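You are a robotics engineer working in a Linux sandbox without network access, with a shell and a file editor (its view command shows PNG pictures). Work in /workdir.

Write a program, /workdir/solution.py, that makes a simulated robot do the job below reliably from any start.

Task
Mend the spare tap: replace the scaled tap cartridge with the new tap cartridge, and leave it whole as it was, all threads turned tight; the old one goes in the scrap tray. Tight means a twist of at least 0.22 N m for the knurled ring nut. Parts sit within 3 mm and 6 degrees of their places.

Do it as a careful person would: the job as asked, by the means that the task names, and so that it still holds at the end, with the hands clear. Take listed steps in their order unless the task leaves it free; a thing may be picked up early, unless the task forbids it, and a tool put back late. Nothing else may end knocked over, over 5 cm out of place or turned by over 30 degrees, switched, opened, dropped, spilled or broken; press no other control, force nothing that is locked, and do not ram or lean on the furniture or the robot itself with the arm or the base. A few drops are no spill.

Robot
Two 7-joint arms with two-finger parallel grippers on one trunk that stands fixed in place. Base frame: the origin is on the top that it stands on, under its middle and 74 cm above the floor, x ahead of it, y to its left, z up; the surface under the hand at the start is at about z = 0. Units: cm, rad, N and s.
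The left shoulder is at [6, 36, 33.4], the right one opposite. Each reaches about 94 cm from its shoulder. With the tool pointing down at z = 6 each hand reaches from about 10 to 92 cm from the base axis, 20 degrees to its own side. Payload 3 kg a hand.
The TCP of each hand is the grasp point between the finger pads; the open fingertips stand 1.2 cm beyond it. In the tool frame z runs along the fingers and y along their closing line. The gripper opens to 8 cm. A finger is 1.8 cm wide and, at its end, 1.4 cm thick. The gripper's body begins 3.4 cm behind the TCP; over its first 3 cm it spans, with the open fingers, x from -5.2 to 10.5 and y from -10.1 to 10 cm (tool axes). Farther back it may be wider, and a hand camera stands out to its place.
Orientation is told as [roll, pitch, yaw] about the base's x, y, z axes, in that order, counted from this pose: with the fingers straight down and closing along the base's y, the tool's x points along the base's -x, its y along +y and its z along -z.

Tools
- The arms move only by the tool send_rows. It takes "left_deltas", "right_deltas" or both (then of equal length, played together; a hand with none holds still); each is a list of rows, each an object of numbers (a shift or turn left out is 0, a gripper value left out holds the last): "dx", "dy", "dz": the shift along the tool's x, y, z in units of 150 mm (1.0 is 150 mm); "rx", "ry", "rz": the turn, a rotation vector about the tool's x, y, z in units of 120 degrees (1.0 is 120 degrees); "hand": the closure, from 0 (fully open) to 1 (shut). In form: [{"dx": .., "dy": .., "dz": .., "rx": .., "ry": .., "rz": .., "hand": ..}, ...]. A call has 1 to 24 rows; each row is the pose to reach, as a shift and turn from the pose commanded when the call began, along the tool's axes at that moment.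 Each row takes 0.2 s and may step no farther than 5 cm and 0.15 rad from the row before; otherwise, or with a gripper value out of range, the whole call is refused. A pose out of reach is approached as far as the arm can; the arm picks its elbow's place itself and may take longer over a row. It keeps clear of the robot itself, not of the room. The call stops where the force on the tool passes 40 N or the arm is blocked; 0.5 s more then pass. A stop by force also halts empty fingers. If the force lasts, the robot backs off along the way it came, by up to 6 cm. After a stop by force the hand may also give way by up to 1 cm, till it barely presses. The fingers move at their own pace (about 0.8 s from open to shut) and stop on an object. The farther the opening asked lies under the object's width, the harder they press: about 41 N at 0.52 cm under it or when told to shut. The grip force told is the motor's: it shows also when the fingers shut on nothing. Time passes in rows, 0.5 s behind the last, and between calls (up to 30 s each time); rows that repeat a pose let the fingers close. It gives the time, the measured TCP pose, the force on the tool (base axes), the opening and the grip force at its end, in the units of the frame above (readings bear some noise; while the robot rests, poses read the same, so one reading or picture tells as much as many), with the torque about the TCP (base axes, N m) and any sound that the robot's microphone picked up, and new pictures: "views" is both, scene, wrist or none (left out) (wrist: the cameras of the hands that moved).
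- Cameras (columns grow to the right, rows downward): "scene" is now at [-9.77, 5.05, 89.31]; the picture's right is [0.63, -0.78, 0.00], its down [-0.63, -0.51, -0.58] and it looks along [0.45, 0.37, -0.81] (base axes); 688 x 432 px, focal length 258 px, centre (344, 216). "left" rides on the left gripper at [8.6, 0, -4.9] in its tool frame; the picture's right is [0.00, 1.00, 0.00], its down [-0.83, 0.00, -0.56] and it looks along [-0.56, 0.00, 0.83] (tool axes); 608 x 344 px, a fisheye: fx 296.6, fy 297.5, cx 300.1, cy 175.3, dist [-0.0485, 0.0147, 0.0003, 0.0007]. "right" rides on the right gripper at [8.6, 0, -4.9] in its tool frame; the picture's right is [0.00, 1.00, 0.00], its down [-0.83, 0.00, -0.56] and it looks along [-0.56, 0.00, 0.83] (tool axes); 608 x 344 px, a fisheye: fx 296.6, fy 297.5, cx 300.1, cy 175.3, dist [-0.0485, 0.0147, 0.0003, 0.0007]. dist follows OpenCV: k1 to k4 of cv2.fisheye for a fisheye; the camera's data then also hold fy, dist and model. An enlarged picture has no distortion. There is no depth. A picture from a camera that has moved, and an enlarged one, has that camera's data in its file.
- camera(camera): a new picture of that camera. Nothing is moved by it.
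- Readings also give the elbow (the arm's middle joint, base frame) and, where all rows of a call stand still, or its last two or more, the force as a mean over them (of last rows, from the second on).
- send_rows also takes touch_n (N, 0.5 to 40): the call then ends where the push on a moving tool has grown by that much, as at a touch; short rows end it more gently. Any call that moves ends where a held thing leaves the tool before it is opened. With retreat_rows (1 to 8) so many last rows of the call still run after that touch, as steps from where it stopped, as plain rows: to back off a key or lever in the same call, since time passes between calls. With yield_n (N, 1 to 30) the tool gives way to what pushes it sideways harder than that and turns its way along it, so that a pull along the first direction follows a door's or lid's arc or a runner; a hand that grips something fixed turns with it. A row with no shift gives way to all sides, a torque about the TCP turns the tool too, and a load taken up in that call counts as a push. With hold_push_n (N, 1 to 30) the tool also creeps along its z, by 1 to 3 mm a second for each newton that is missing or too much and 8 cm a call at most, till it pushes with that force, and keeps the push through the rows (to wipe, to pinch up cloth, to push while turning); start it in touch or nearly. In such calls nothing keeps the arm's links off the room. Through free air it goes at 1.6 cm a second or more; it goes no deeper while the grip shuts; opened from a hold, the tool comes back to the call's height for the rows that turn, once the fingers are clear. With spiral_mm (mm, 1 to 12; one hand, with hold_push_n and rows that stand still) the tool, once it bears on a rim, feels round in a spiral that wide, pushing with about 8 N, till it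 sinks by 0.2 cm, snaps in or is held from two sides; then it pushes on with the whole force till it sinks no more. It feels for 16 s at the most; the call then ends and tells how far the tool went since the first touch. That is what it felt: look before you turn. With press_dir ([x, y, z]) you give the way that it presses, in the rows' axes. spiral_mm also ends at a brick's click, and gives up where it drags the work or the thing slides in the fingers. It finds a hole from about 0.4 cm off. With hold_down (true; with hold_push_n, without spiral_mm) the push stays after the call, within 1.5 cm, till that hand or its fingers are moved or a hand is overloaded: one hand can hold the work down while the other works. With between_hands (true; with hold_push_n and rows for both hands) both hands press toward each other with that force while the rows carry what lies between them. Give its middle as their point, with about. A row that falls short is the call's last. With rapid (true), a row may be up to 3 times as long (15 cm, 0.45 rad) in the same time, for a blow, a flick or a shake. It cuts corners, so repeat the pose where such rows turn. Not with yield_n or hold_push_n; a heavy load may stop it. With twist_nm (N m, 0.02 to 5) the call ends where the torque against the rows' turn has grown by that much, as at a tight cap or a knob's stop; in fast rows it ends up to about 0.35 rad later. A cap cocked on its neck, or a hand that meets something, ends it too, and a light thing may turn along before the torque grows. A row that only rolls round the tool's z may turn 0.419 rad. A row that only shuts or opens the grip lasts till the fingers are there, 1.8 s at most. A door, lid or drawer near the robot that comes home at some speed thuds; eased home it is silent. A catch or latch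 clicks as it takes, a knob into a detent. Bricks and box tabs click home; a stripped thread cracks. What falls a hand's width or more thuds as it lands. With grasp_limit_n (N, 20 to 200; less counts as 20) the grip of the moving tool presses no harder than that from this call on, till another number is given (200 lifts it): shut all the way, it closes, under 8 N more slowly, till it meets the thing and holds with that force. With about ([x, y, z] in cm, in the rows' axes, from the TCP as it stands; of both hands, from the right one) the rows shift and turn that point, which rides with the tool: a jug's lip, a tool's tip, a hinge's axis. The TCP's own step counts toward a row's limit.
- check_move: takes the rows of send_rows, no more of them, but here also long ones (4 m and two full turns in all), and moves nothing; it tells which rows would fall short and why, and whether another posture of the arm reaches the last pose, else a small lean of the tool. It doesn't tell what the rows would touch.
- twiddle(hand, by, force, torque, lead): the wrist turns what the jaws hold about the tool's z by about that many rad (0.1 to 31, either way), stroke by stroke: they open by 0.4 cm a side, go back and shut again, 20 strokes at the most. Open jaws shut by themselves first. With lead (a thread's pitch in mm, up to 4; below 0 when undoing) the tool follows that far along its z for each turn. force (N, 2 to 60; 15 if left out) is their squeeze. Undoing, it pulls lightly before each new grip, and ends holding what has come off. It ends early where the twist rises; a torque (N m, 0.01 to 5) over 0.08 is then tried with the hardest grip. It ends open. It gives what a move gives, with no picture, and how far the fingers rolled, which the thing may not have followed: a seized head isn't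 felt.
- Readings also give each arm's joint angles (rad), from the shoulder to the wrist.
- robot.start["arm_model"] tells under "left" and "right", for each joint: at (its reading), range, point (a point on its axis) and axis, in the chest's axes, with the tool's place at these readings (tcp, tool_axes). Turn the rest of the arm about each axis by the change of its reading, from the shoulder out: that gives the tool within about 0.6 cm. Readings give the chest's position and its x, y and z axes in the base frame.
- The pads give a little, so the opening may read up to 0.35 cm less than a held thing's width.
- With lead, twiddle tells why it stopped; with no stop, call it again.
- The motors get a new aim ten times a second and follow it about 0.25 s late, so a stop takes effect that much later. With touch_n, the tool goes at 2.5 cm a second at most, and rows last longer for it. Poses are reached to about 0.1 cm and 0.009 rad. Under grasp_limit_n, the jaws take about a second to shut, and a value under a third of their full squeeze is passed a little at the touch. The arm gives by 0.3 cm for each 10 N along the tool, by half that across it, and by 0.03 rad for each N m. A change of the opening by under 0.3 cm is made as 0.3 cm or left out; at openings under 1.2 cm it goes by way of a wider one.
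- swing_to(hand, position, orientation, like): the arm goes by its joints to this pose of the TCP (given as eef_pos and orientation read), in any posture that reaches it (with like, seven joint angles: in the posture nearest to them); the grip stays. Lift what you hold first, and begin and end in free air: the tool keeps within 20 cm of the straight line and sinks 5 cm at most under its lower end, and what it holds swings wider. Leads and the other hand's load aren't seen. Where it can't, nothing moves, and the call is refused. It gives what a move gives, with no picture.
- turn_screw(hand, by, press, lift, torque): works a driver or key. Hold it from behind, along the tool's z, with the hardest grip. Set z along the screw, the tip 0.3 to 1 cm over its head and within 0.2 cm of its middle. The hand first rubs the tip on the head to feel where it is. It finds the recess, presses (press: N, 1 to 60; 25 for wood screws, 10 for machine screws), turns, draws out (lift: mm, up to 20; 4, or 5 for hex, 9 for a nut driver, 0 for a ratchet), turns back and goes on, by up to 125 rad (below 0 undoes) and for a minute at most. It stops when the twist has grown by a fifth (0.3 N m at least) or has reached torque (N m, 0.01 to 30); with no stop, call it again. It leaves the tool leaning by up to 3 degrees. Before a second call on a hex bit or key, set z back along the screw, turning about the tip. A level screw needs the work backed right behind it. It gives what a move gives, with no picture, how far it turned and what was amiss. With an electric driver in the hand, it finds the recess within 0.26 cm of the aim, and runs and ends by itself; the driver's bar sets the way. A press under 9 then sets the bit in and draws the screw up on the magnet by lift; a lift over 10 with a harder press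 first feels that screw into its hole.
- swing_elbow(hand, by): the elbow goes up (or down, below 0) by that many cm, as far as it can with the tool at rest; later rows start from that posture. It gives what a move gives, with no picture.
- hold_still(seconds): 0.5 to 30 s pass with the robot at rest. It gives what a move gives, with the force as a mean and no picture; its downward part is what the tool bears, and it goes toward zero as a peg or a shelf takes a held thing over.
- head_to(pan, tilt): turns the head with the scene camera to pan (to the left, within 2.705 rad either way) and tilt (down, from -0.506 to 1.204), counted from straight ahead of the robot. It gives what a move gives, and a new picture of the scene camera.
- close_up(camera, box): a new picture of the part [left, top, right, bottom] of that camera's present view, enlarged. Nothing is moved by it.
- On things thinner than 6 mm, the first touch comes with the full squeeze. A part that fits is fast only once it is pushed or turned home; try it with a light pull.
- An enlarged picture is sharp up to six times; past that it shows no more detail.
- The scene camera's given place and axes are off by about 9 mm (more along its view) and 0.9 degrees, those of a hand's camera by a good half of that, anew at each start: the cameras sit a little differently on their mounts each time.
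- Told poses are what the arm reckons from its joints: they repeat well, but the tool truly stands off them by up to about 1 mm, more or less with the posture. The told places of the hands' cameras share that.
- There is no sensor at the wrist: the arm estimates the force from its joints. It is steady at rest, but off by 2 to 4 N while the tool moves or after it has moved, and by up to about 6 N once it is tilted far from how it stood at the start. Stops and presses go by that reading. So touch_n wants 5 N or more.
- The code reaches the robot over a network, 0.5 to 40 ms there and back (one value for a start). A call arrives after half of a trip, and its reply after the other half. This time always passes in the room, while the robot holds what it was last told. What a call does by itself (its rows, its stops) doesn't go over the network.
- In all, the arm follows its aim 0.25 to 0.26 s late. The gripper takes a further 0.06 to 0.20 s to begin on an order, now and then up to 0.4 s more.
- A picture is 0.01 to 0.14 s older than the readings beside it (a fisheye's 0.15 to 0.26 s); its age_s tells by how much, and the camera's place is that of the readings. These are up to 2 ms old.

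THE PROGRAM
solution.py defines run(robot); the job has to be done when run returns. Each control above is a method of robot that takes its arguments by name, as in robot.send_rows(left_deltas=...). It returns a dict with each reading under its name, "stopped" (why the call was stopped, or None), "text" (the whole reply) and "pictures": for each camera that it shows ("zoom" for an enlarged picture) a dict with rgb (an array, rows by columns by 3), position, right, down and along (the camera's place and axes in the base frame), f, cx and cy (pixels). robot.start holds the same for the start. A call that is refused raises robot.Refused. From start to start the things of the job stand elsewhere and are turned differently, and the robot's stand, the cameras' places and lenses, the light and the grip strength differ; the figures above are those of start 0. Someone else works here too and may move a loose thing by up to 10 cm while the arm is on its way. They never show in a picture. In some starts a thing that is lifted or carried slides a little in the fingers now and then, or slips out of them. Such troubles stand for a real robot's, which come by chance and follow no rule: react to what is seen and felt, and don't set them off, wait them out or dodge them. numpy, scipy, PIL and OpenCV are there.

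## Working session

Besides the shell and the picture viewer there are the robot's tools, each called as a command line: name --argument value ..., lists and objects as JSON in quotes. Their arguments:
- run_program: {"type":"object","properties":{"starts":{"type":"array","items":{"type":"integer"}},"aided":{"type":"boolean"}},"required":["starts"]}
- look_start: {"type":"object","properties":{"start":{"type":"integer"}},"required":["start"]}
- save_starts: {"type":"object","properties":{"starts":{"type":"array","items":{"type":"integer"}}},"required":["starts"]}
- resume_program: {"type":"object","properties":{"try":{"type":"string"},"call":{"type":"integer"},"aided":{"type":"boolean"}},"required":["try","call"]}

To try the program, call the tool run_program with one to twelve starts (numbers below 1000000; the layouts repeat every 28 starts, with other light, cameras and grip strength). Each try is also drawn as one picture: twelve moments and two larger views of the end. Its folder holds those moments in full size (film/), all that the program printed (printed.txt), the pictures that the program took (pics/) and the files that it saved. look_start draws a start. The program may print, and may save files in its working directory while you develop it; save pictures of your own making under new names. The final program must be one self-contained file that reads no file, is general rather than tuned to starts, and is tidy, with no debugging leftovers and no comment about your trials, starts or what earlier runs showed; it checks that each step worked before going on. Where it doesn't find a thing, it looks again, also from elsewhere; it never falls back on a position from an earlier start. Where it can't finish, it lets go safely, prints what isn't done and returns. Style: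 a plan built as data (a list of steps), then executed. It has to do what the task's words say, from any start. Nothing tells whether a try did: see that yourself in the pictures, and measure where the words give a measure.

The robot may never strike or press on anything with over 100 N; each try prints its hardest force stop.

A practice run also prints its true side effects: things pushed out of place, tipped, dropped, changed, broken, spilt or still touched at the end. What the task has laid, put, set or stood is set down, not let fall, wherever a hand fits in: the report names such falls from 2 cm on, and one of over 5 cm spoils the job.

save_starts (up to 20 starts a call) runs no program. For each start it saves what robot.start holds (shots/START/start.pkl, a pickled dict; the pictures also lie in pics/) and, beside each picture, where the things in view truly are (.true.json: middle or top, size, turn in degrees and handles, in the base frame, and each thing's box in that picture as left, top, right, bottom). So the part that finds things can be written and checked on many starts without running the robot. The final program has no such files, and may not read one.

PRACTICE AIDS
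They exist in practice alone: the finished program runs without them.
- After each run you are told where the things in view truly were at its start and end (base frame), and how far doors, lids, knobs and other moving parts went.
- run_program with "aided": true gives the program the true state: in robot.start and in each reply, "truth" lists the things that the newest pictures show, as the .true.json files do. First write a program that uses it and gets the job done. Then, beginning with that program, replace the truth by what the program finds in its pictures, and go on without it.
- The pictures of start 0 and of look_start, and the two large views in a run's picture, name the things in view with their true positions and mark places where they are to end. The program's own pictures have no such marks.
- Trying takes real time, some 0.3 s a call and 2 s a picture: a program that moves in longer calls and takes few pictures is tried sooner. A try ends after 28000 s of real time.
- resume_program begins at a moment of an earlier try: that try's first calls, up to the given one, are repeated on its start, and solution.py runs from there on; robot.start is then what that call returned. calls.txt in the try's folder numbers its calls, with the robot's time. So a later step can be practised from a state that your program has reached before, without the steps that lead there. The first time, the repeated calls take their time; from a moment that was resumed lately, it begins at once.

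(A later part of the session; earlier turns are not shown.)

View /workdir/pics/m1.png

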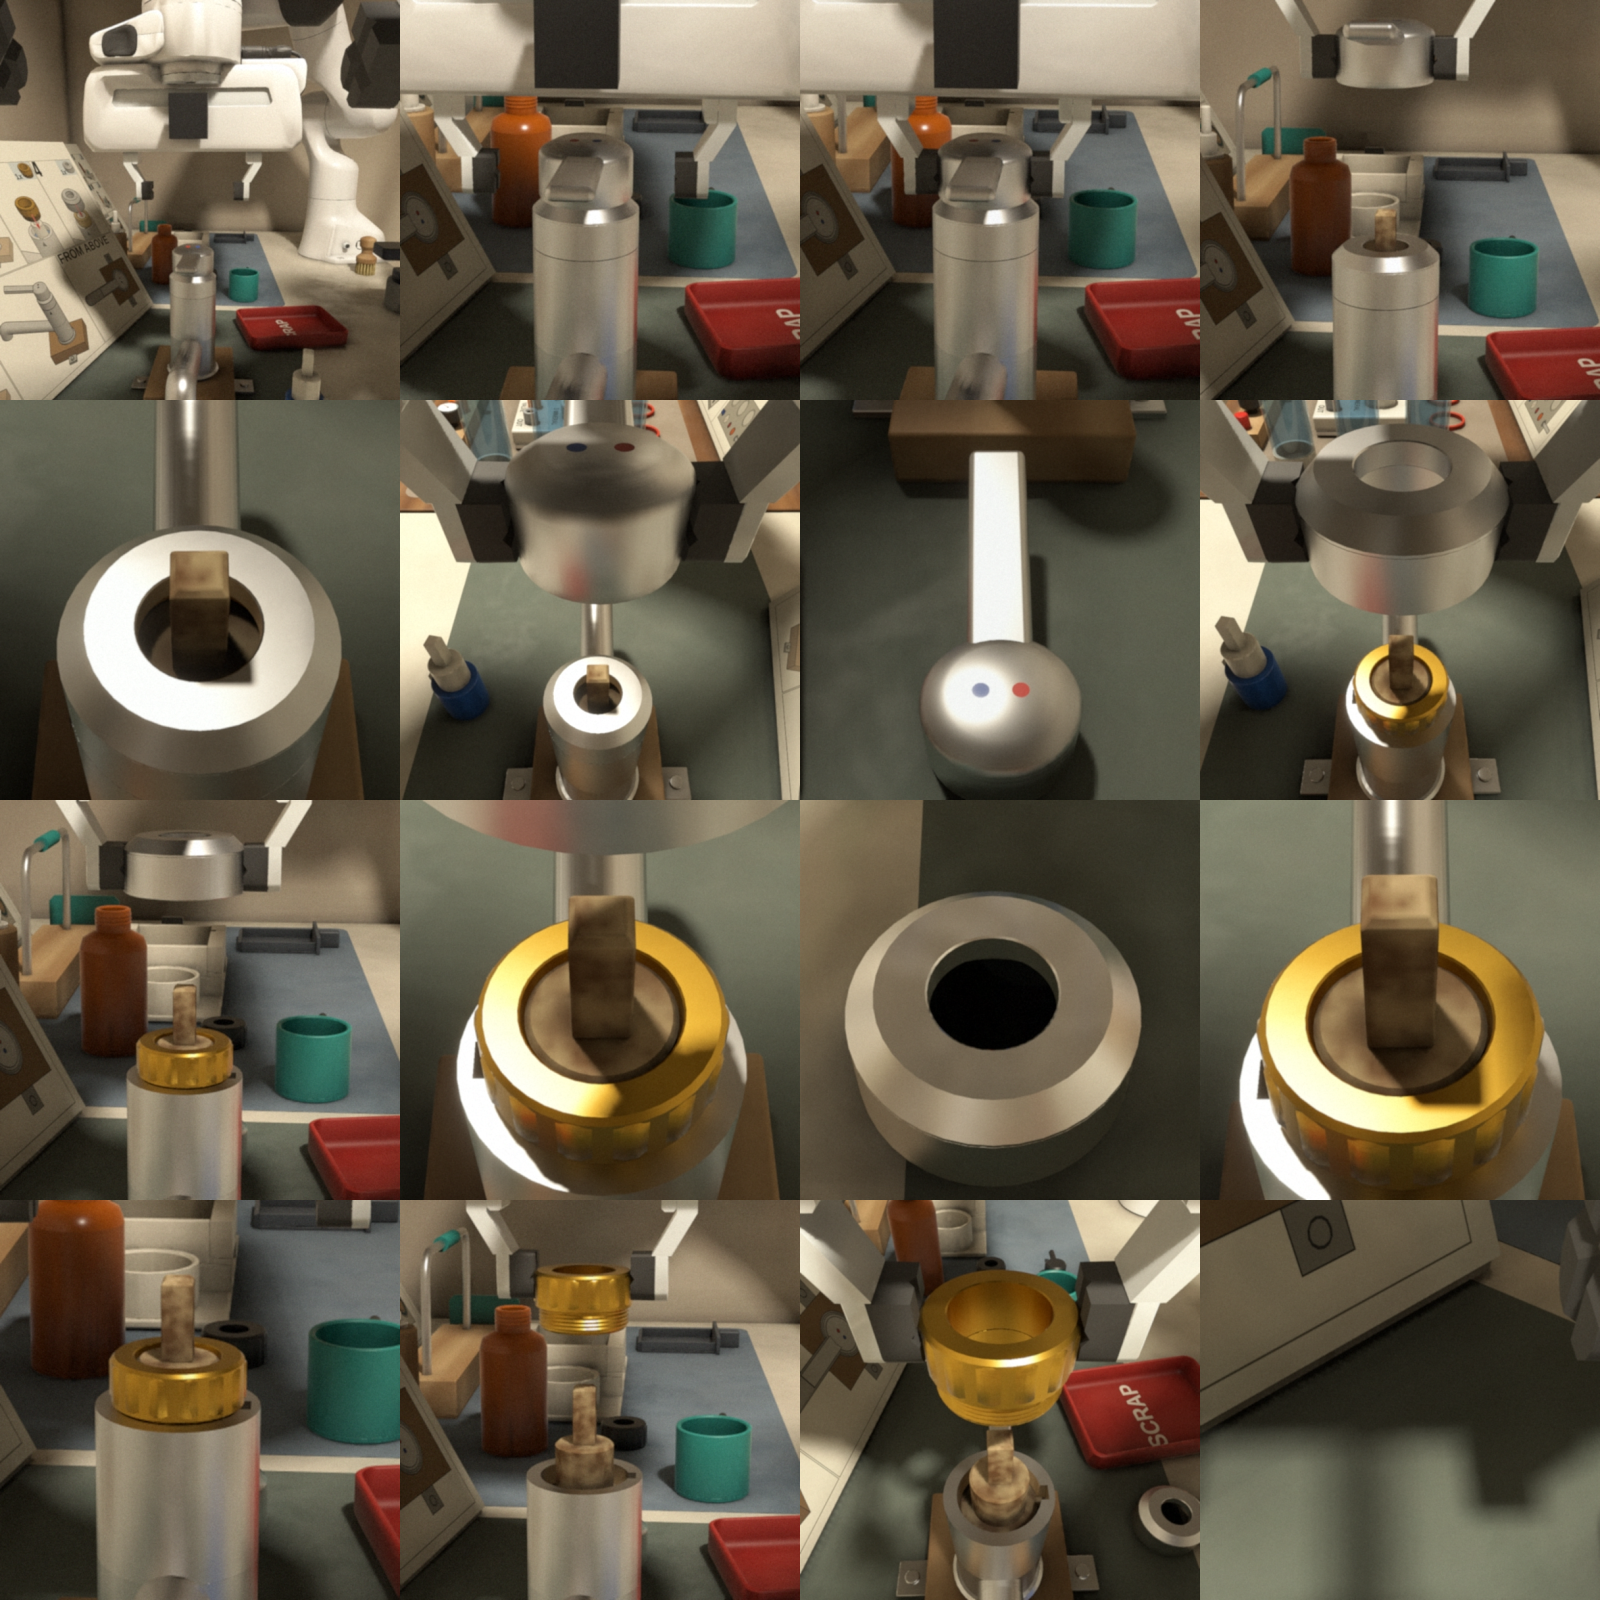

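View /workdir/pics/m2.png

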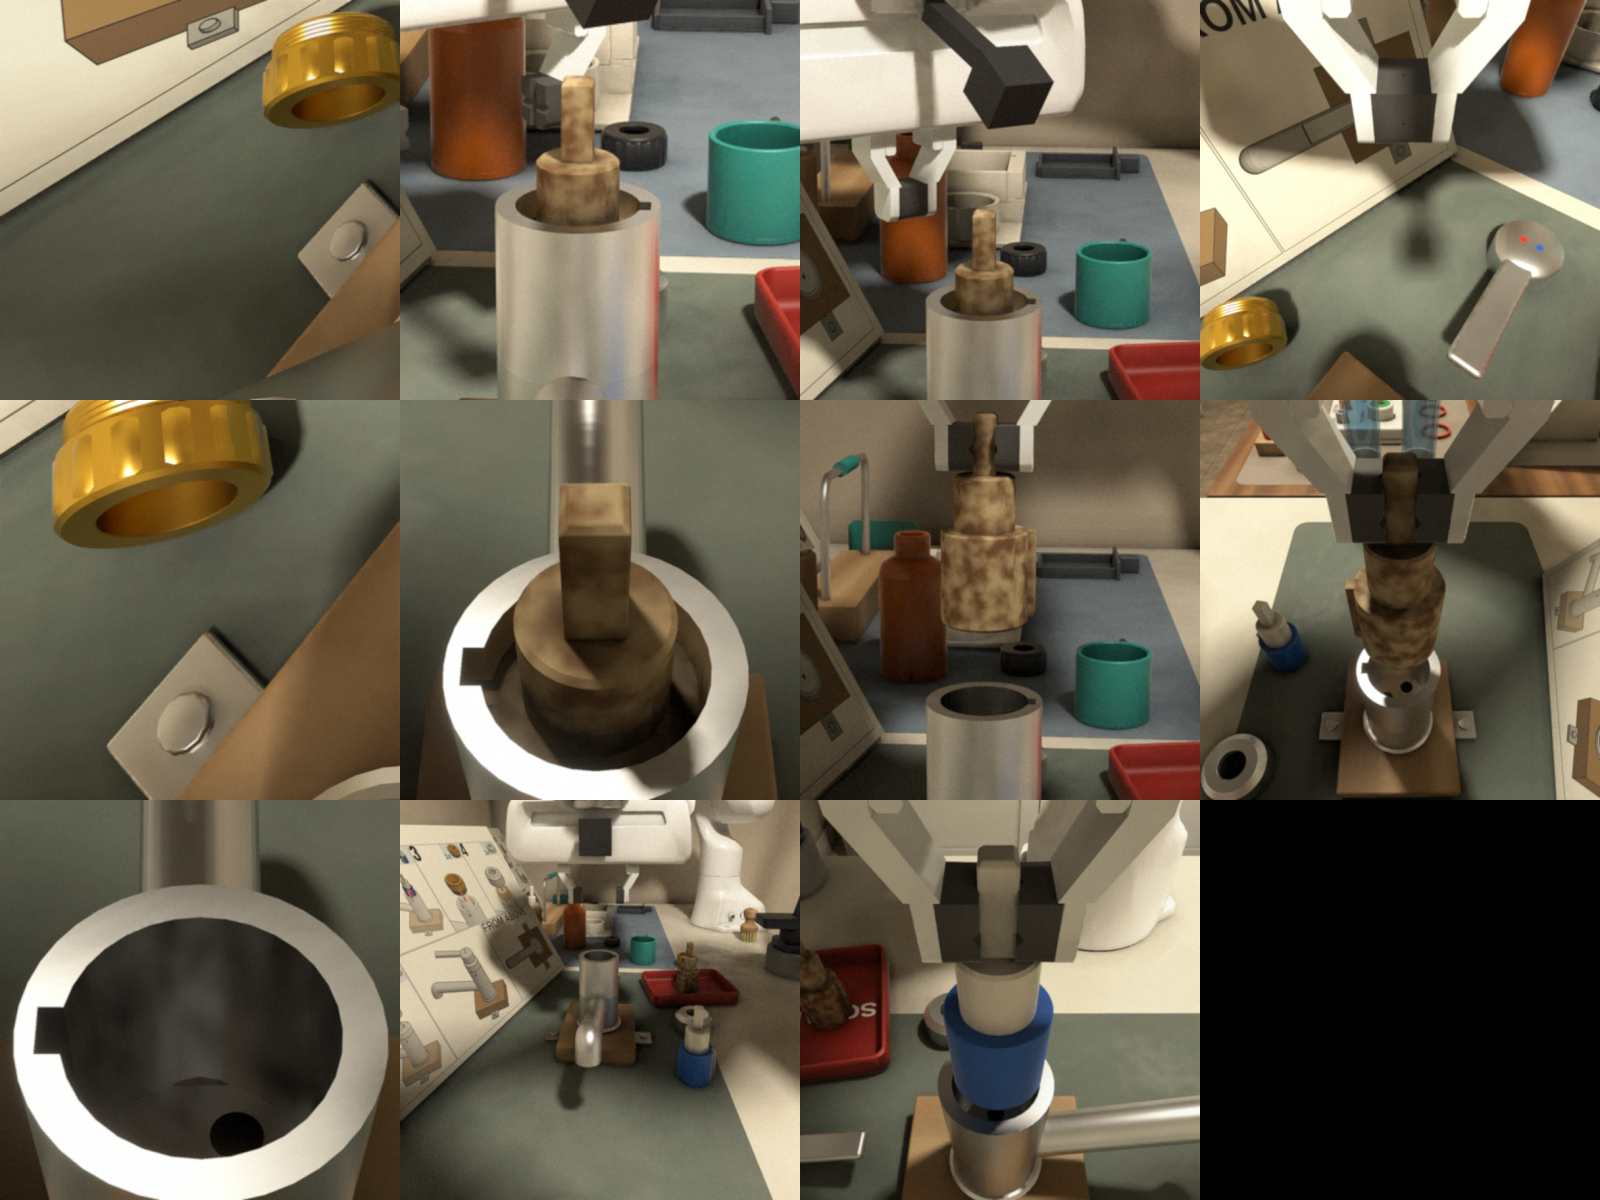

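```bash
cd /workdir; df -h . | tail -1; python3 - <<'E'
import json,glob
names=set()
for s in range(28):
    th={}
    for f in glob.glob(f'shots/{s}/pics/*.true.json'):
        for t in json.load(open(f))['things']: th.setdefault(t['name'],t); 
    names|=set(th)
    import pickle
    st=pickle.load(open(f'shots/{s}/start.pkl','rb'))
    g=lambda n:(th[n].get('centre') or th[n].get('top'))[:2]+[th[n]['yaw']] if n in th else None
    lf=[t for f in glob.glob(f'shots/{s}/pics/*.true.json') for t in json.load(open(f))['things'] if t['name']=='leaflet']
    print(s,'tap',g('dome cover'),'cart',g('new tap cartridge'),'tray',g('scrap tray'),'leaf',g('leaflet'),'L',st['left_eef_pos'],'R',st['right_eef_pos'],st['head pan, tilt'])
print(names)
E
tail -30 runs/015_start0/printed.txt | cut -c1-250; ls runs/015_start0; head -5 runs/015_start0/calls.txt
```

```text
/dev/vda        252G  1.7G   80G   2% /
0 tap [35.5, 25.5, -90.0] cart [24.6, 32.5, -102.0] tray [22.8, 11.2, 11.0] leaf [57.6, 20.7, -103.0] L [39.0, 51.8, 40.15] R [48.21, 5.38, 44.79] [0.682, 0.948]
1 tap [35.5, 25.5, -90.0] cart [24.5, 35.3, -129.0] tray [23.6, 15.0, -15.0] leaf [53.8, 30.1, -103.0] L [38.73, 50.26, 43.2] R [52.88, 10.29, 38.15] [0.616, 1.063]
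2 tap [35.5, 25.5, -90.0] cart [24.4, 41.7, -99.0] tray [20.5, 28.4, -90.0] leaf [54.8, 26.3, -82.0] L [38.73, 54.86, 38.5] R [47.72, 8.64, 43.51] [0.925, 1.038]
3 tap [35.5, 25.5, -90.0] cart [41.3, 35.1, 161.0] tray [18.7, 13.1, 30.0] leaf [60.4, 34.9, -89.0] L [45.26, 47.7, 43.44] R [54.96, 0.13, 37.7] [0.454, 1.121]
4 tap [35.5, 25.5, -90.0] cart [22.2, 26.4, 131.0] tray [32.0, 11.0, 2.0] leaf [56.0, 26.9, -82.0] L [39.47, 54.36, 41.05] R [48.39, 3.31, 41.01] [0.415, 1.059]
5 tap [35.5, 35.5, -90.0] cart [32.5, 51.4, -68.0] tray [18.7, 25.0, 14.0] leaf [67.9, -19.5, -90.0] L [38.31, 39.82, 40.63] R [54.65, 1.45, 36.53] [0.592, 1.075]
6 tap [35.5, 25.5, -90.0] cart [30.6, 36.1, -149.0] tray [19.9, 23.1, -90.0] leaf [56.6, 25.9, -96.0] L [37.41, 53.72, 45.41] R [47.72, 8.7, 42.79] [0.815, 1.04]
7 tap [35.5, 25.5, -90.0] cart [42.6, 39.9, -25.0] tray [24.6, 13.8, -16.0] leaf [56.8, 17.4, -89.0] L [40.48, 53.6, 42.54] R [62.37, 2.79, 35.34] [0.482, 1.082]
8 tap [35.5, 35.5, -90.0] cart [23.8, 47.6, -50.0] tray [32.7, 17.1, 7.0] leaf [56.8, 30.9, -90.0] L [42.89, 51.7, 34.83] R [47.68, 9.05, 39.07] [0.487, 1.037]
9 tap [35.5, 25.5, -90.0] cart [29.7, 37.4, 118.0] tray [20.9, 19.0, -8.0] leaf [53.7, 22.5, -87.0] L [37.33, 41.72, 41.44] R [47.54, 9.76, 40.64] [0.375, 1.103]
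10 tap [35.5, 25.5, -90.0] cart [23.1, 22.0, 77.0] tray [36.3, 10.6, 30.0] leaf [60.9, 34.5, -105.0] L [48.36, 50.53, 35.05] R [60.68, 0.12, 41.02] [0.365, 1.056]
11 tap [35.5, 25.5, -90.0] cart [22.9, 28.0, -101.0] tray [30.8, 14.0, -27.0] leaf [58.8, 25.4, -72.0] L [42.81, 51.77, 37.71] R [48.44, 0.22, 44.54] [0.216, 1.096]
12 tap [35.5, 25.5, -90.0] cart [43.4, 17.6, -135.0] tray [22.1, 12.1, -38.0] leaf [58.6, 18.7, -91.0] L [45.06, 47.16, 42.83] R [54.12, 10.78, 39.0] [0.501, 1.1]
13 tap [30.5, 25.5, -90.0] cart [40.1, 19.7, 103.0] tray [12.8, 16.2, -38.0] leaf [59.6, 32.5, -96.0] L [38.57, 50.52, 45.12] R [48.14, 5.8, 37.32] [0.881, 1.201]
14 tap [35.5, 25.5, -90.0] cart [20.7, 28.7, 41.0] tray [33.5, 41.2, 95.0] leaf [53.2, 21.1, -92.0] L [34.87, 46.83, 36.09] R [56.41, 0.93, 37.15] [1.072, 1.15]
15 tap [35.5, 35.5, -90.0] cart [40.2, 45.6, -102.0] tray [27.1, 23.3, -24.0] leaf [60.8, 36.4, -106.0] L [38.03, 55.36, 39.4] R [40.81, 4.47, 44.93] [0.457, 1.051]
16 tap [35.5, 25.5, -90.0] cart [19.6, 29.4, -145.0] tray [19.3, 10.1, 14.0] leaf [55.5, 17.0, -86.0] L [36.09, 42.76, 42.0] R [48.46, 2.73, 37.81] [0.948, 1.201]
17 tap [35.5, 35.5, -90.0] cart [40.4, 59.6, -153.0] tray [29.4, 21.1, -31.0] leaf [58.5, 32.1, -100.0] L [39.5, 51.13, 37.93] R [48.45, 0.95, 43.16] [0.539, 1.025]
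18 tap [30.5, 25.5, -90.0] cart [25.1, 36.4, 2.0] tray [24.1, 11.1, 19.0] leaf [61.4, 31.4, -90.0] L [41.33, 53.01, 41.73] R [48.49, 0.75, 41.61] [0.45, 1.117]
19 tap [35.5, 25.5, -90.0] cart [22.7, 24.8, 177.0] tray [28.7, 6.8, 2.0] leaf [56.1, 17.1, -94.0] L [35.63, 44.73, 44.14] R [53.18, 2.89, 34.82] [0.784, 0.981]
20 tap [35.5, 25.5, -90.0] cart [23.5, 38.5, -17.0] tray [23.8, 15.0, 14.0] leaf [56.8, 27.9, -94.0] L [41.89, 44.43, 43.08] R [48.03, 6.75, 38.78] [0.476, 1.094]
21 tap [35.5, 20.5, -90.0] cart [26.6, 29.0, -82.0] tray [32.8, 7.1, -29.0] leaf [67.9, -34.5, -90.0] L [38.43, 40.23, 45.29] R [69.45, -36.01, 38.97] [0.532, 1.114]
22 tap [30.5, 30.5, -90.0] cart [26.0, 41.9, 21.0] tray [31.8, 13.7, -14.0] leaf [54.8, 22.2, -91.0] L [36.54, 53.72, 45.43] R [59.95, 0.89, 38.67] [0.871, 0.963]
23 tap [30.5, 30.5, -90.0] cart [28.1, 46.2, -149.0] tray [22.9, 16.1, 6.0] leaf [58.8, 29.9, -98.0] L [46.13, 48.85, 35.72] R [55.56, 6.88, 34.9] [1.051, 0.981]
24 tap [35.5, 30.5, -90.0] cart [29.4, 43.0, -71.0] tray [27.6, 17.8, -28.0] leaf [54.2, 39.7, -100.0] L [40.76, 54.71, 40.12] R [53.29, 7.27, 38.34] [0.597, 1.066]
25 tap [35.5, 35.5, -90.0] cart [25.4, 55.2, -154.0] tray [29.3, 19.3, -34.0] leaf [58.6, 35.1, -108.0] L [38.11, 50.13, 42.38] R [47.77, 8.85, 44.65] [1.052, 1.154]
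26 tap [35.5, 30.5, -90.0] cart [23.3, 32.3, -142.0] tray [25.0, 15.1, -32.0] leaf [55.8, 28.1, -73.0] L [35.76, 43.08, 42.2] R [47.78, 8.05, 44.8] [0.489, 1.08]
27 tap [30.5, 25.5, -90.0] cart [22.6, 35.4, 108.0] tray [12.5, 14.2, 4.0] leaf [52.0, 33.0, -79.0] L [41.2, 53.11, 41.06] R [48.08, 6.7, 39.44] [0.33, 1.04]
{'pump collar', 'long drilled block', 'dome cover', 'caddy base', 'brush pot', 'new tap cartridge', 'tap handle', 'rail bow', 'filter housing', 'pump unit', 'leaflet', 'turned pump stand', 'soap flask', 'pump head', 'scrap tray'}
 366.3 r [22.76, 22.08, 2.95] [0.004, 0.005, 1.564] F [0.5, -0.9, 0.7] T [0.04, 0.06, -0.19] gap 7.99 0.0 
 367.0 r [22.97, 22.12, 1.35] [0.003, -0.002, 1.571] F [-0.4, -0.8, -1.5] T [0.0, -0.01, -0.05] gap 7.99 0.1 
 368.7 r [23.0, 22.12, 1.38] [0.003, -0.004, 1.571] F [-0.2, -0.5, -1.1] T [-0.01, -0.01, -0.1] gap 4.67 40.7 
 370.2 r [22.8, 22.06, 20.01] [0.002, 0.003, 1.573] F [0.9, -0.2, -3.1] T [0.01, 0.13, -0.17] gap 4.67 41.1 
 371.5 r [35.61, 25.54, 20.04] [-0.005, 0.0, 1.574] F [-0.7, -1.1, -0.1] T [-0.08, 0.01, -0.03] gap 4.67 41.0 
 372.2 r [35.37, 25.55, 17.03] [0.005, -0.004, 1.566] F [-1.4, -1.1, -0.7] T [-0.05, -0.09, -0.16] gap 4.67 41.0 
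 375.4 r [35.5, 25.56, 12.72] [0.0, 0.003, 1.574] F [0.2, 0.8, 0.6] T [-0.02, 0.15, -0.01] gap 4.67 40.8 stopped in row 13 (right hand): the force on the tool changed by as much as was asked
     {'name': 'dome cover', 'centre': [35.5, 25.5, 12.4], 'size': [4.7, 4.7, 2.2], 'yaw': -90.0, 'tilt': 0, 'foot_top_z': [11.3, 13.6]}
 377.5 r [35.48, 25.58, 12.58] [0.002, -0.002, 1.574] F [-2.5, -4.8, 18.1] T [-0.01, 0.22, 0.06] gap 4.67 40.4 heard: snap
     {'name': 'dome cover', 'centre': [35.5, 25.5, 12.3], 'size': [4.7, 4.7, 2.2], 'yaw': -90.0, 'tilt': 0, 'foot_top_z': [11.2, 13.4]}
 379.1 r [35.47, 25.57, 12.57] [0.002, -0.002, 1.574] F [0.7, -0.7, 0.0] T [0.1, 0.14, 0.0] gap 7.97 0.1 
 380.0 r [35.51, 25.4, 19.19] [-0.005, 0.004, 1.574] F [-0.1, -0.9, -1.7] T [-0.02, 0.2, -0.17] gap 7.97 0.1 
 381.5 r [34.92, 8.94, 19.91] [-0.004, -0.005, 1.567] F [0.8, 1.0, -1.0] T [-0.11, 0.22, -0.19] gap 7.97 0.0 
 383.1 r [34.89, 8.85, 3.0] [0.007, 0.007, 1.571] F [0.8, -1.4, -1.0] T [0.08, 0.11, -0.11] gap 6.37 0.1 
 383.8 r [35.05, 8.84, 1.41] [0.0, 0.002, 1.571] F [0.6, -1.7, -1.6] T [0.13, 0.16, -0.06] gap 6.37 0.0 
 385.4 r [35.06, 8.85, 1.41] [0.0, 0.0, 1.573] F [0.6, -1.5, -1.3] T [0.11, 0.18, -0.09] gap 4.16 40.9 
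 386.9 r [34.93, 8.83, 20.03] [0.0, 0.002, 1.573] F [0.1, -1.6, -3.7] T [0.19, 0.09, -0.2] gap 4.16 40.5 
 388.5 r [35.6, 25.48, 20.02] [-0.007, -0.001, 1.562] F [-0.7, -1.4, -3.5] T [0.08, -0.03, -0.13] gap 4.16 41.1 
 389.3 r [35.5, 25.57, 17.61] [0.005, -0.004, 1.572] F [0.2, -0.5, -1.9] T [-0.21, 0.09, -0.13] gap 4.16 41.7 
     {'name': 'tap handle', 'centre': [35.4, 29.0, 17.9], 'size': [10.8, 4.2, 3.4], 'yaw': -89.0, 'tilt': 0, 'foot_top_z': [16.2, 19.6]}
 391.2 r [35.57, 25.52, 16.22] [0.005, -0.004, 1.57] F [0.4, -0.1, -2.0] T [-0.14, 0.09, -0.19] gap 4.16 41.1 stopped in row 7 (right hand): the force on the tool changed by as much as was asked
     {'name': 'tap handle', 'centre': [35.5, 28.9, 16.5], 'size': [10.8, 4.2, 3.4], 'yaw': -89.0, 'tilt': 0, 'foot_top_z': [14.8, 18.2]}
 393.4 r [35.56, 25.55, 16.17] [0.003, -0.004, 1.57] F [-2.6, -8.6, 18.4] T [-0.35, 0.22, -0.2] gap 4.16 41.3 
     {'name': 'tap handle', 'centre': [35.5, 28.9, 16.4], 'size': [10.8, 4.2, 3.4], 'yaw': -89.0, 'tilt': 0, 'foot_top_z': [14.7, 18.2]}
 395.8 r [35.55, 25.53, 16.17] [0.005, -0.004, 1.57] F [1.0, 1.2, -1.9] T [-0.29, 0.18, -0.21] gap 7.97 0.0 
 396.9 r [35.47, 25.57, 23.95] [0.0, 0.003, 1.571] F [-0.9, 1.1, -1.3] T [-0.05, -0.06, -0.18] gap 7.97 0.0 
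     {'name': 'tap handle', 'centre': [35.5, 28.9, 15.0], 'size': [10.8, 4.2, 3.4], 'yaw': -90.0, 'tilt': 3, 'foot_top_z': [13.0, 17.0]}
     {'name': 'knurled ring nut', 'centre': [35.5, 25.5, 11.5], 'size': [3.7, 3.7, 2.3], 'yaw': -106.0, 'tilt': 0, 'foot_top_z': [10.4, 12.7]}
     {'name': 'dome cover', 'centre': [35.5, 25.5, 12.3], 'size': [4.7, 4.7, 2.2], 'yaw': -90.0, 'tilt': 0, 'foot_top_z': [11.2, 13.4]}
     {'name': 'scaled tap cartridge', 'centre': [22.0, 10.7, 4.6], 'size': [3.5, 3.8, 8.4], 'yaw': -180.0, 'tilt': 0, 'foot_top_z': [0.4, 8.8]}
calls.txt
film
film.png
pics
printed.txt
solution.py
1 3.2 s send_rows
2 5.0 s send_rows
3 8.1 s send_rows
4 9.2 s send_rows
5 9.2 s camera
```

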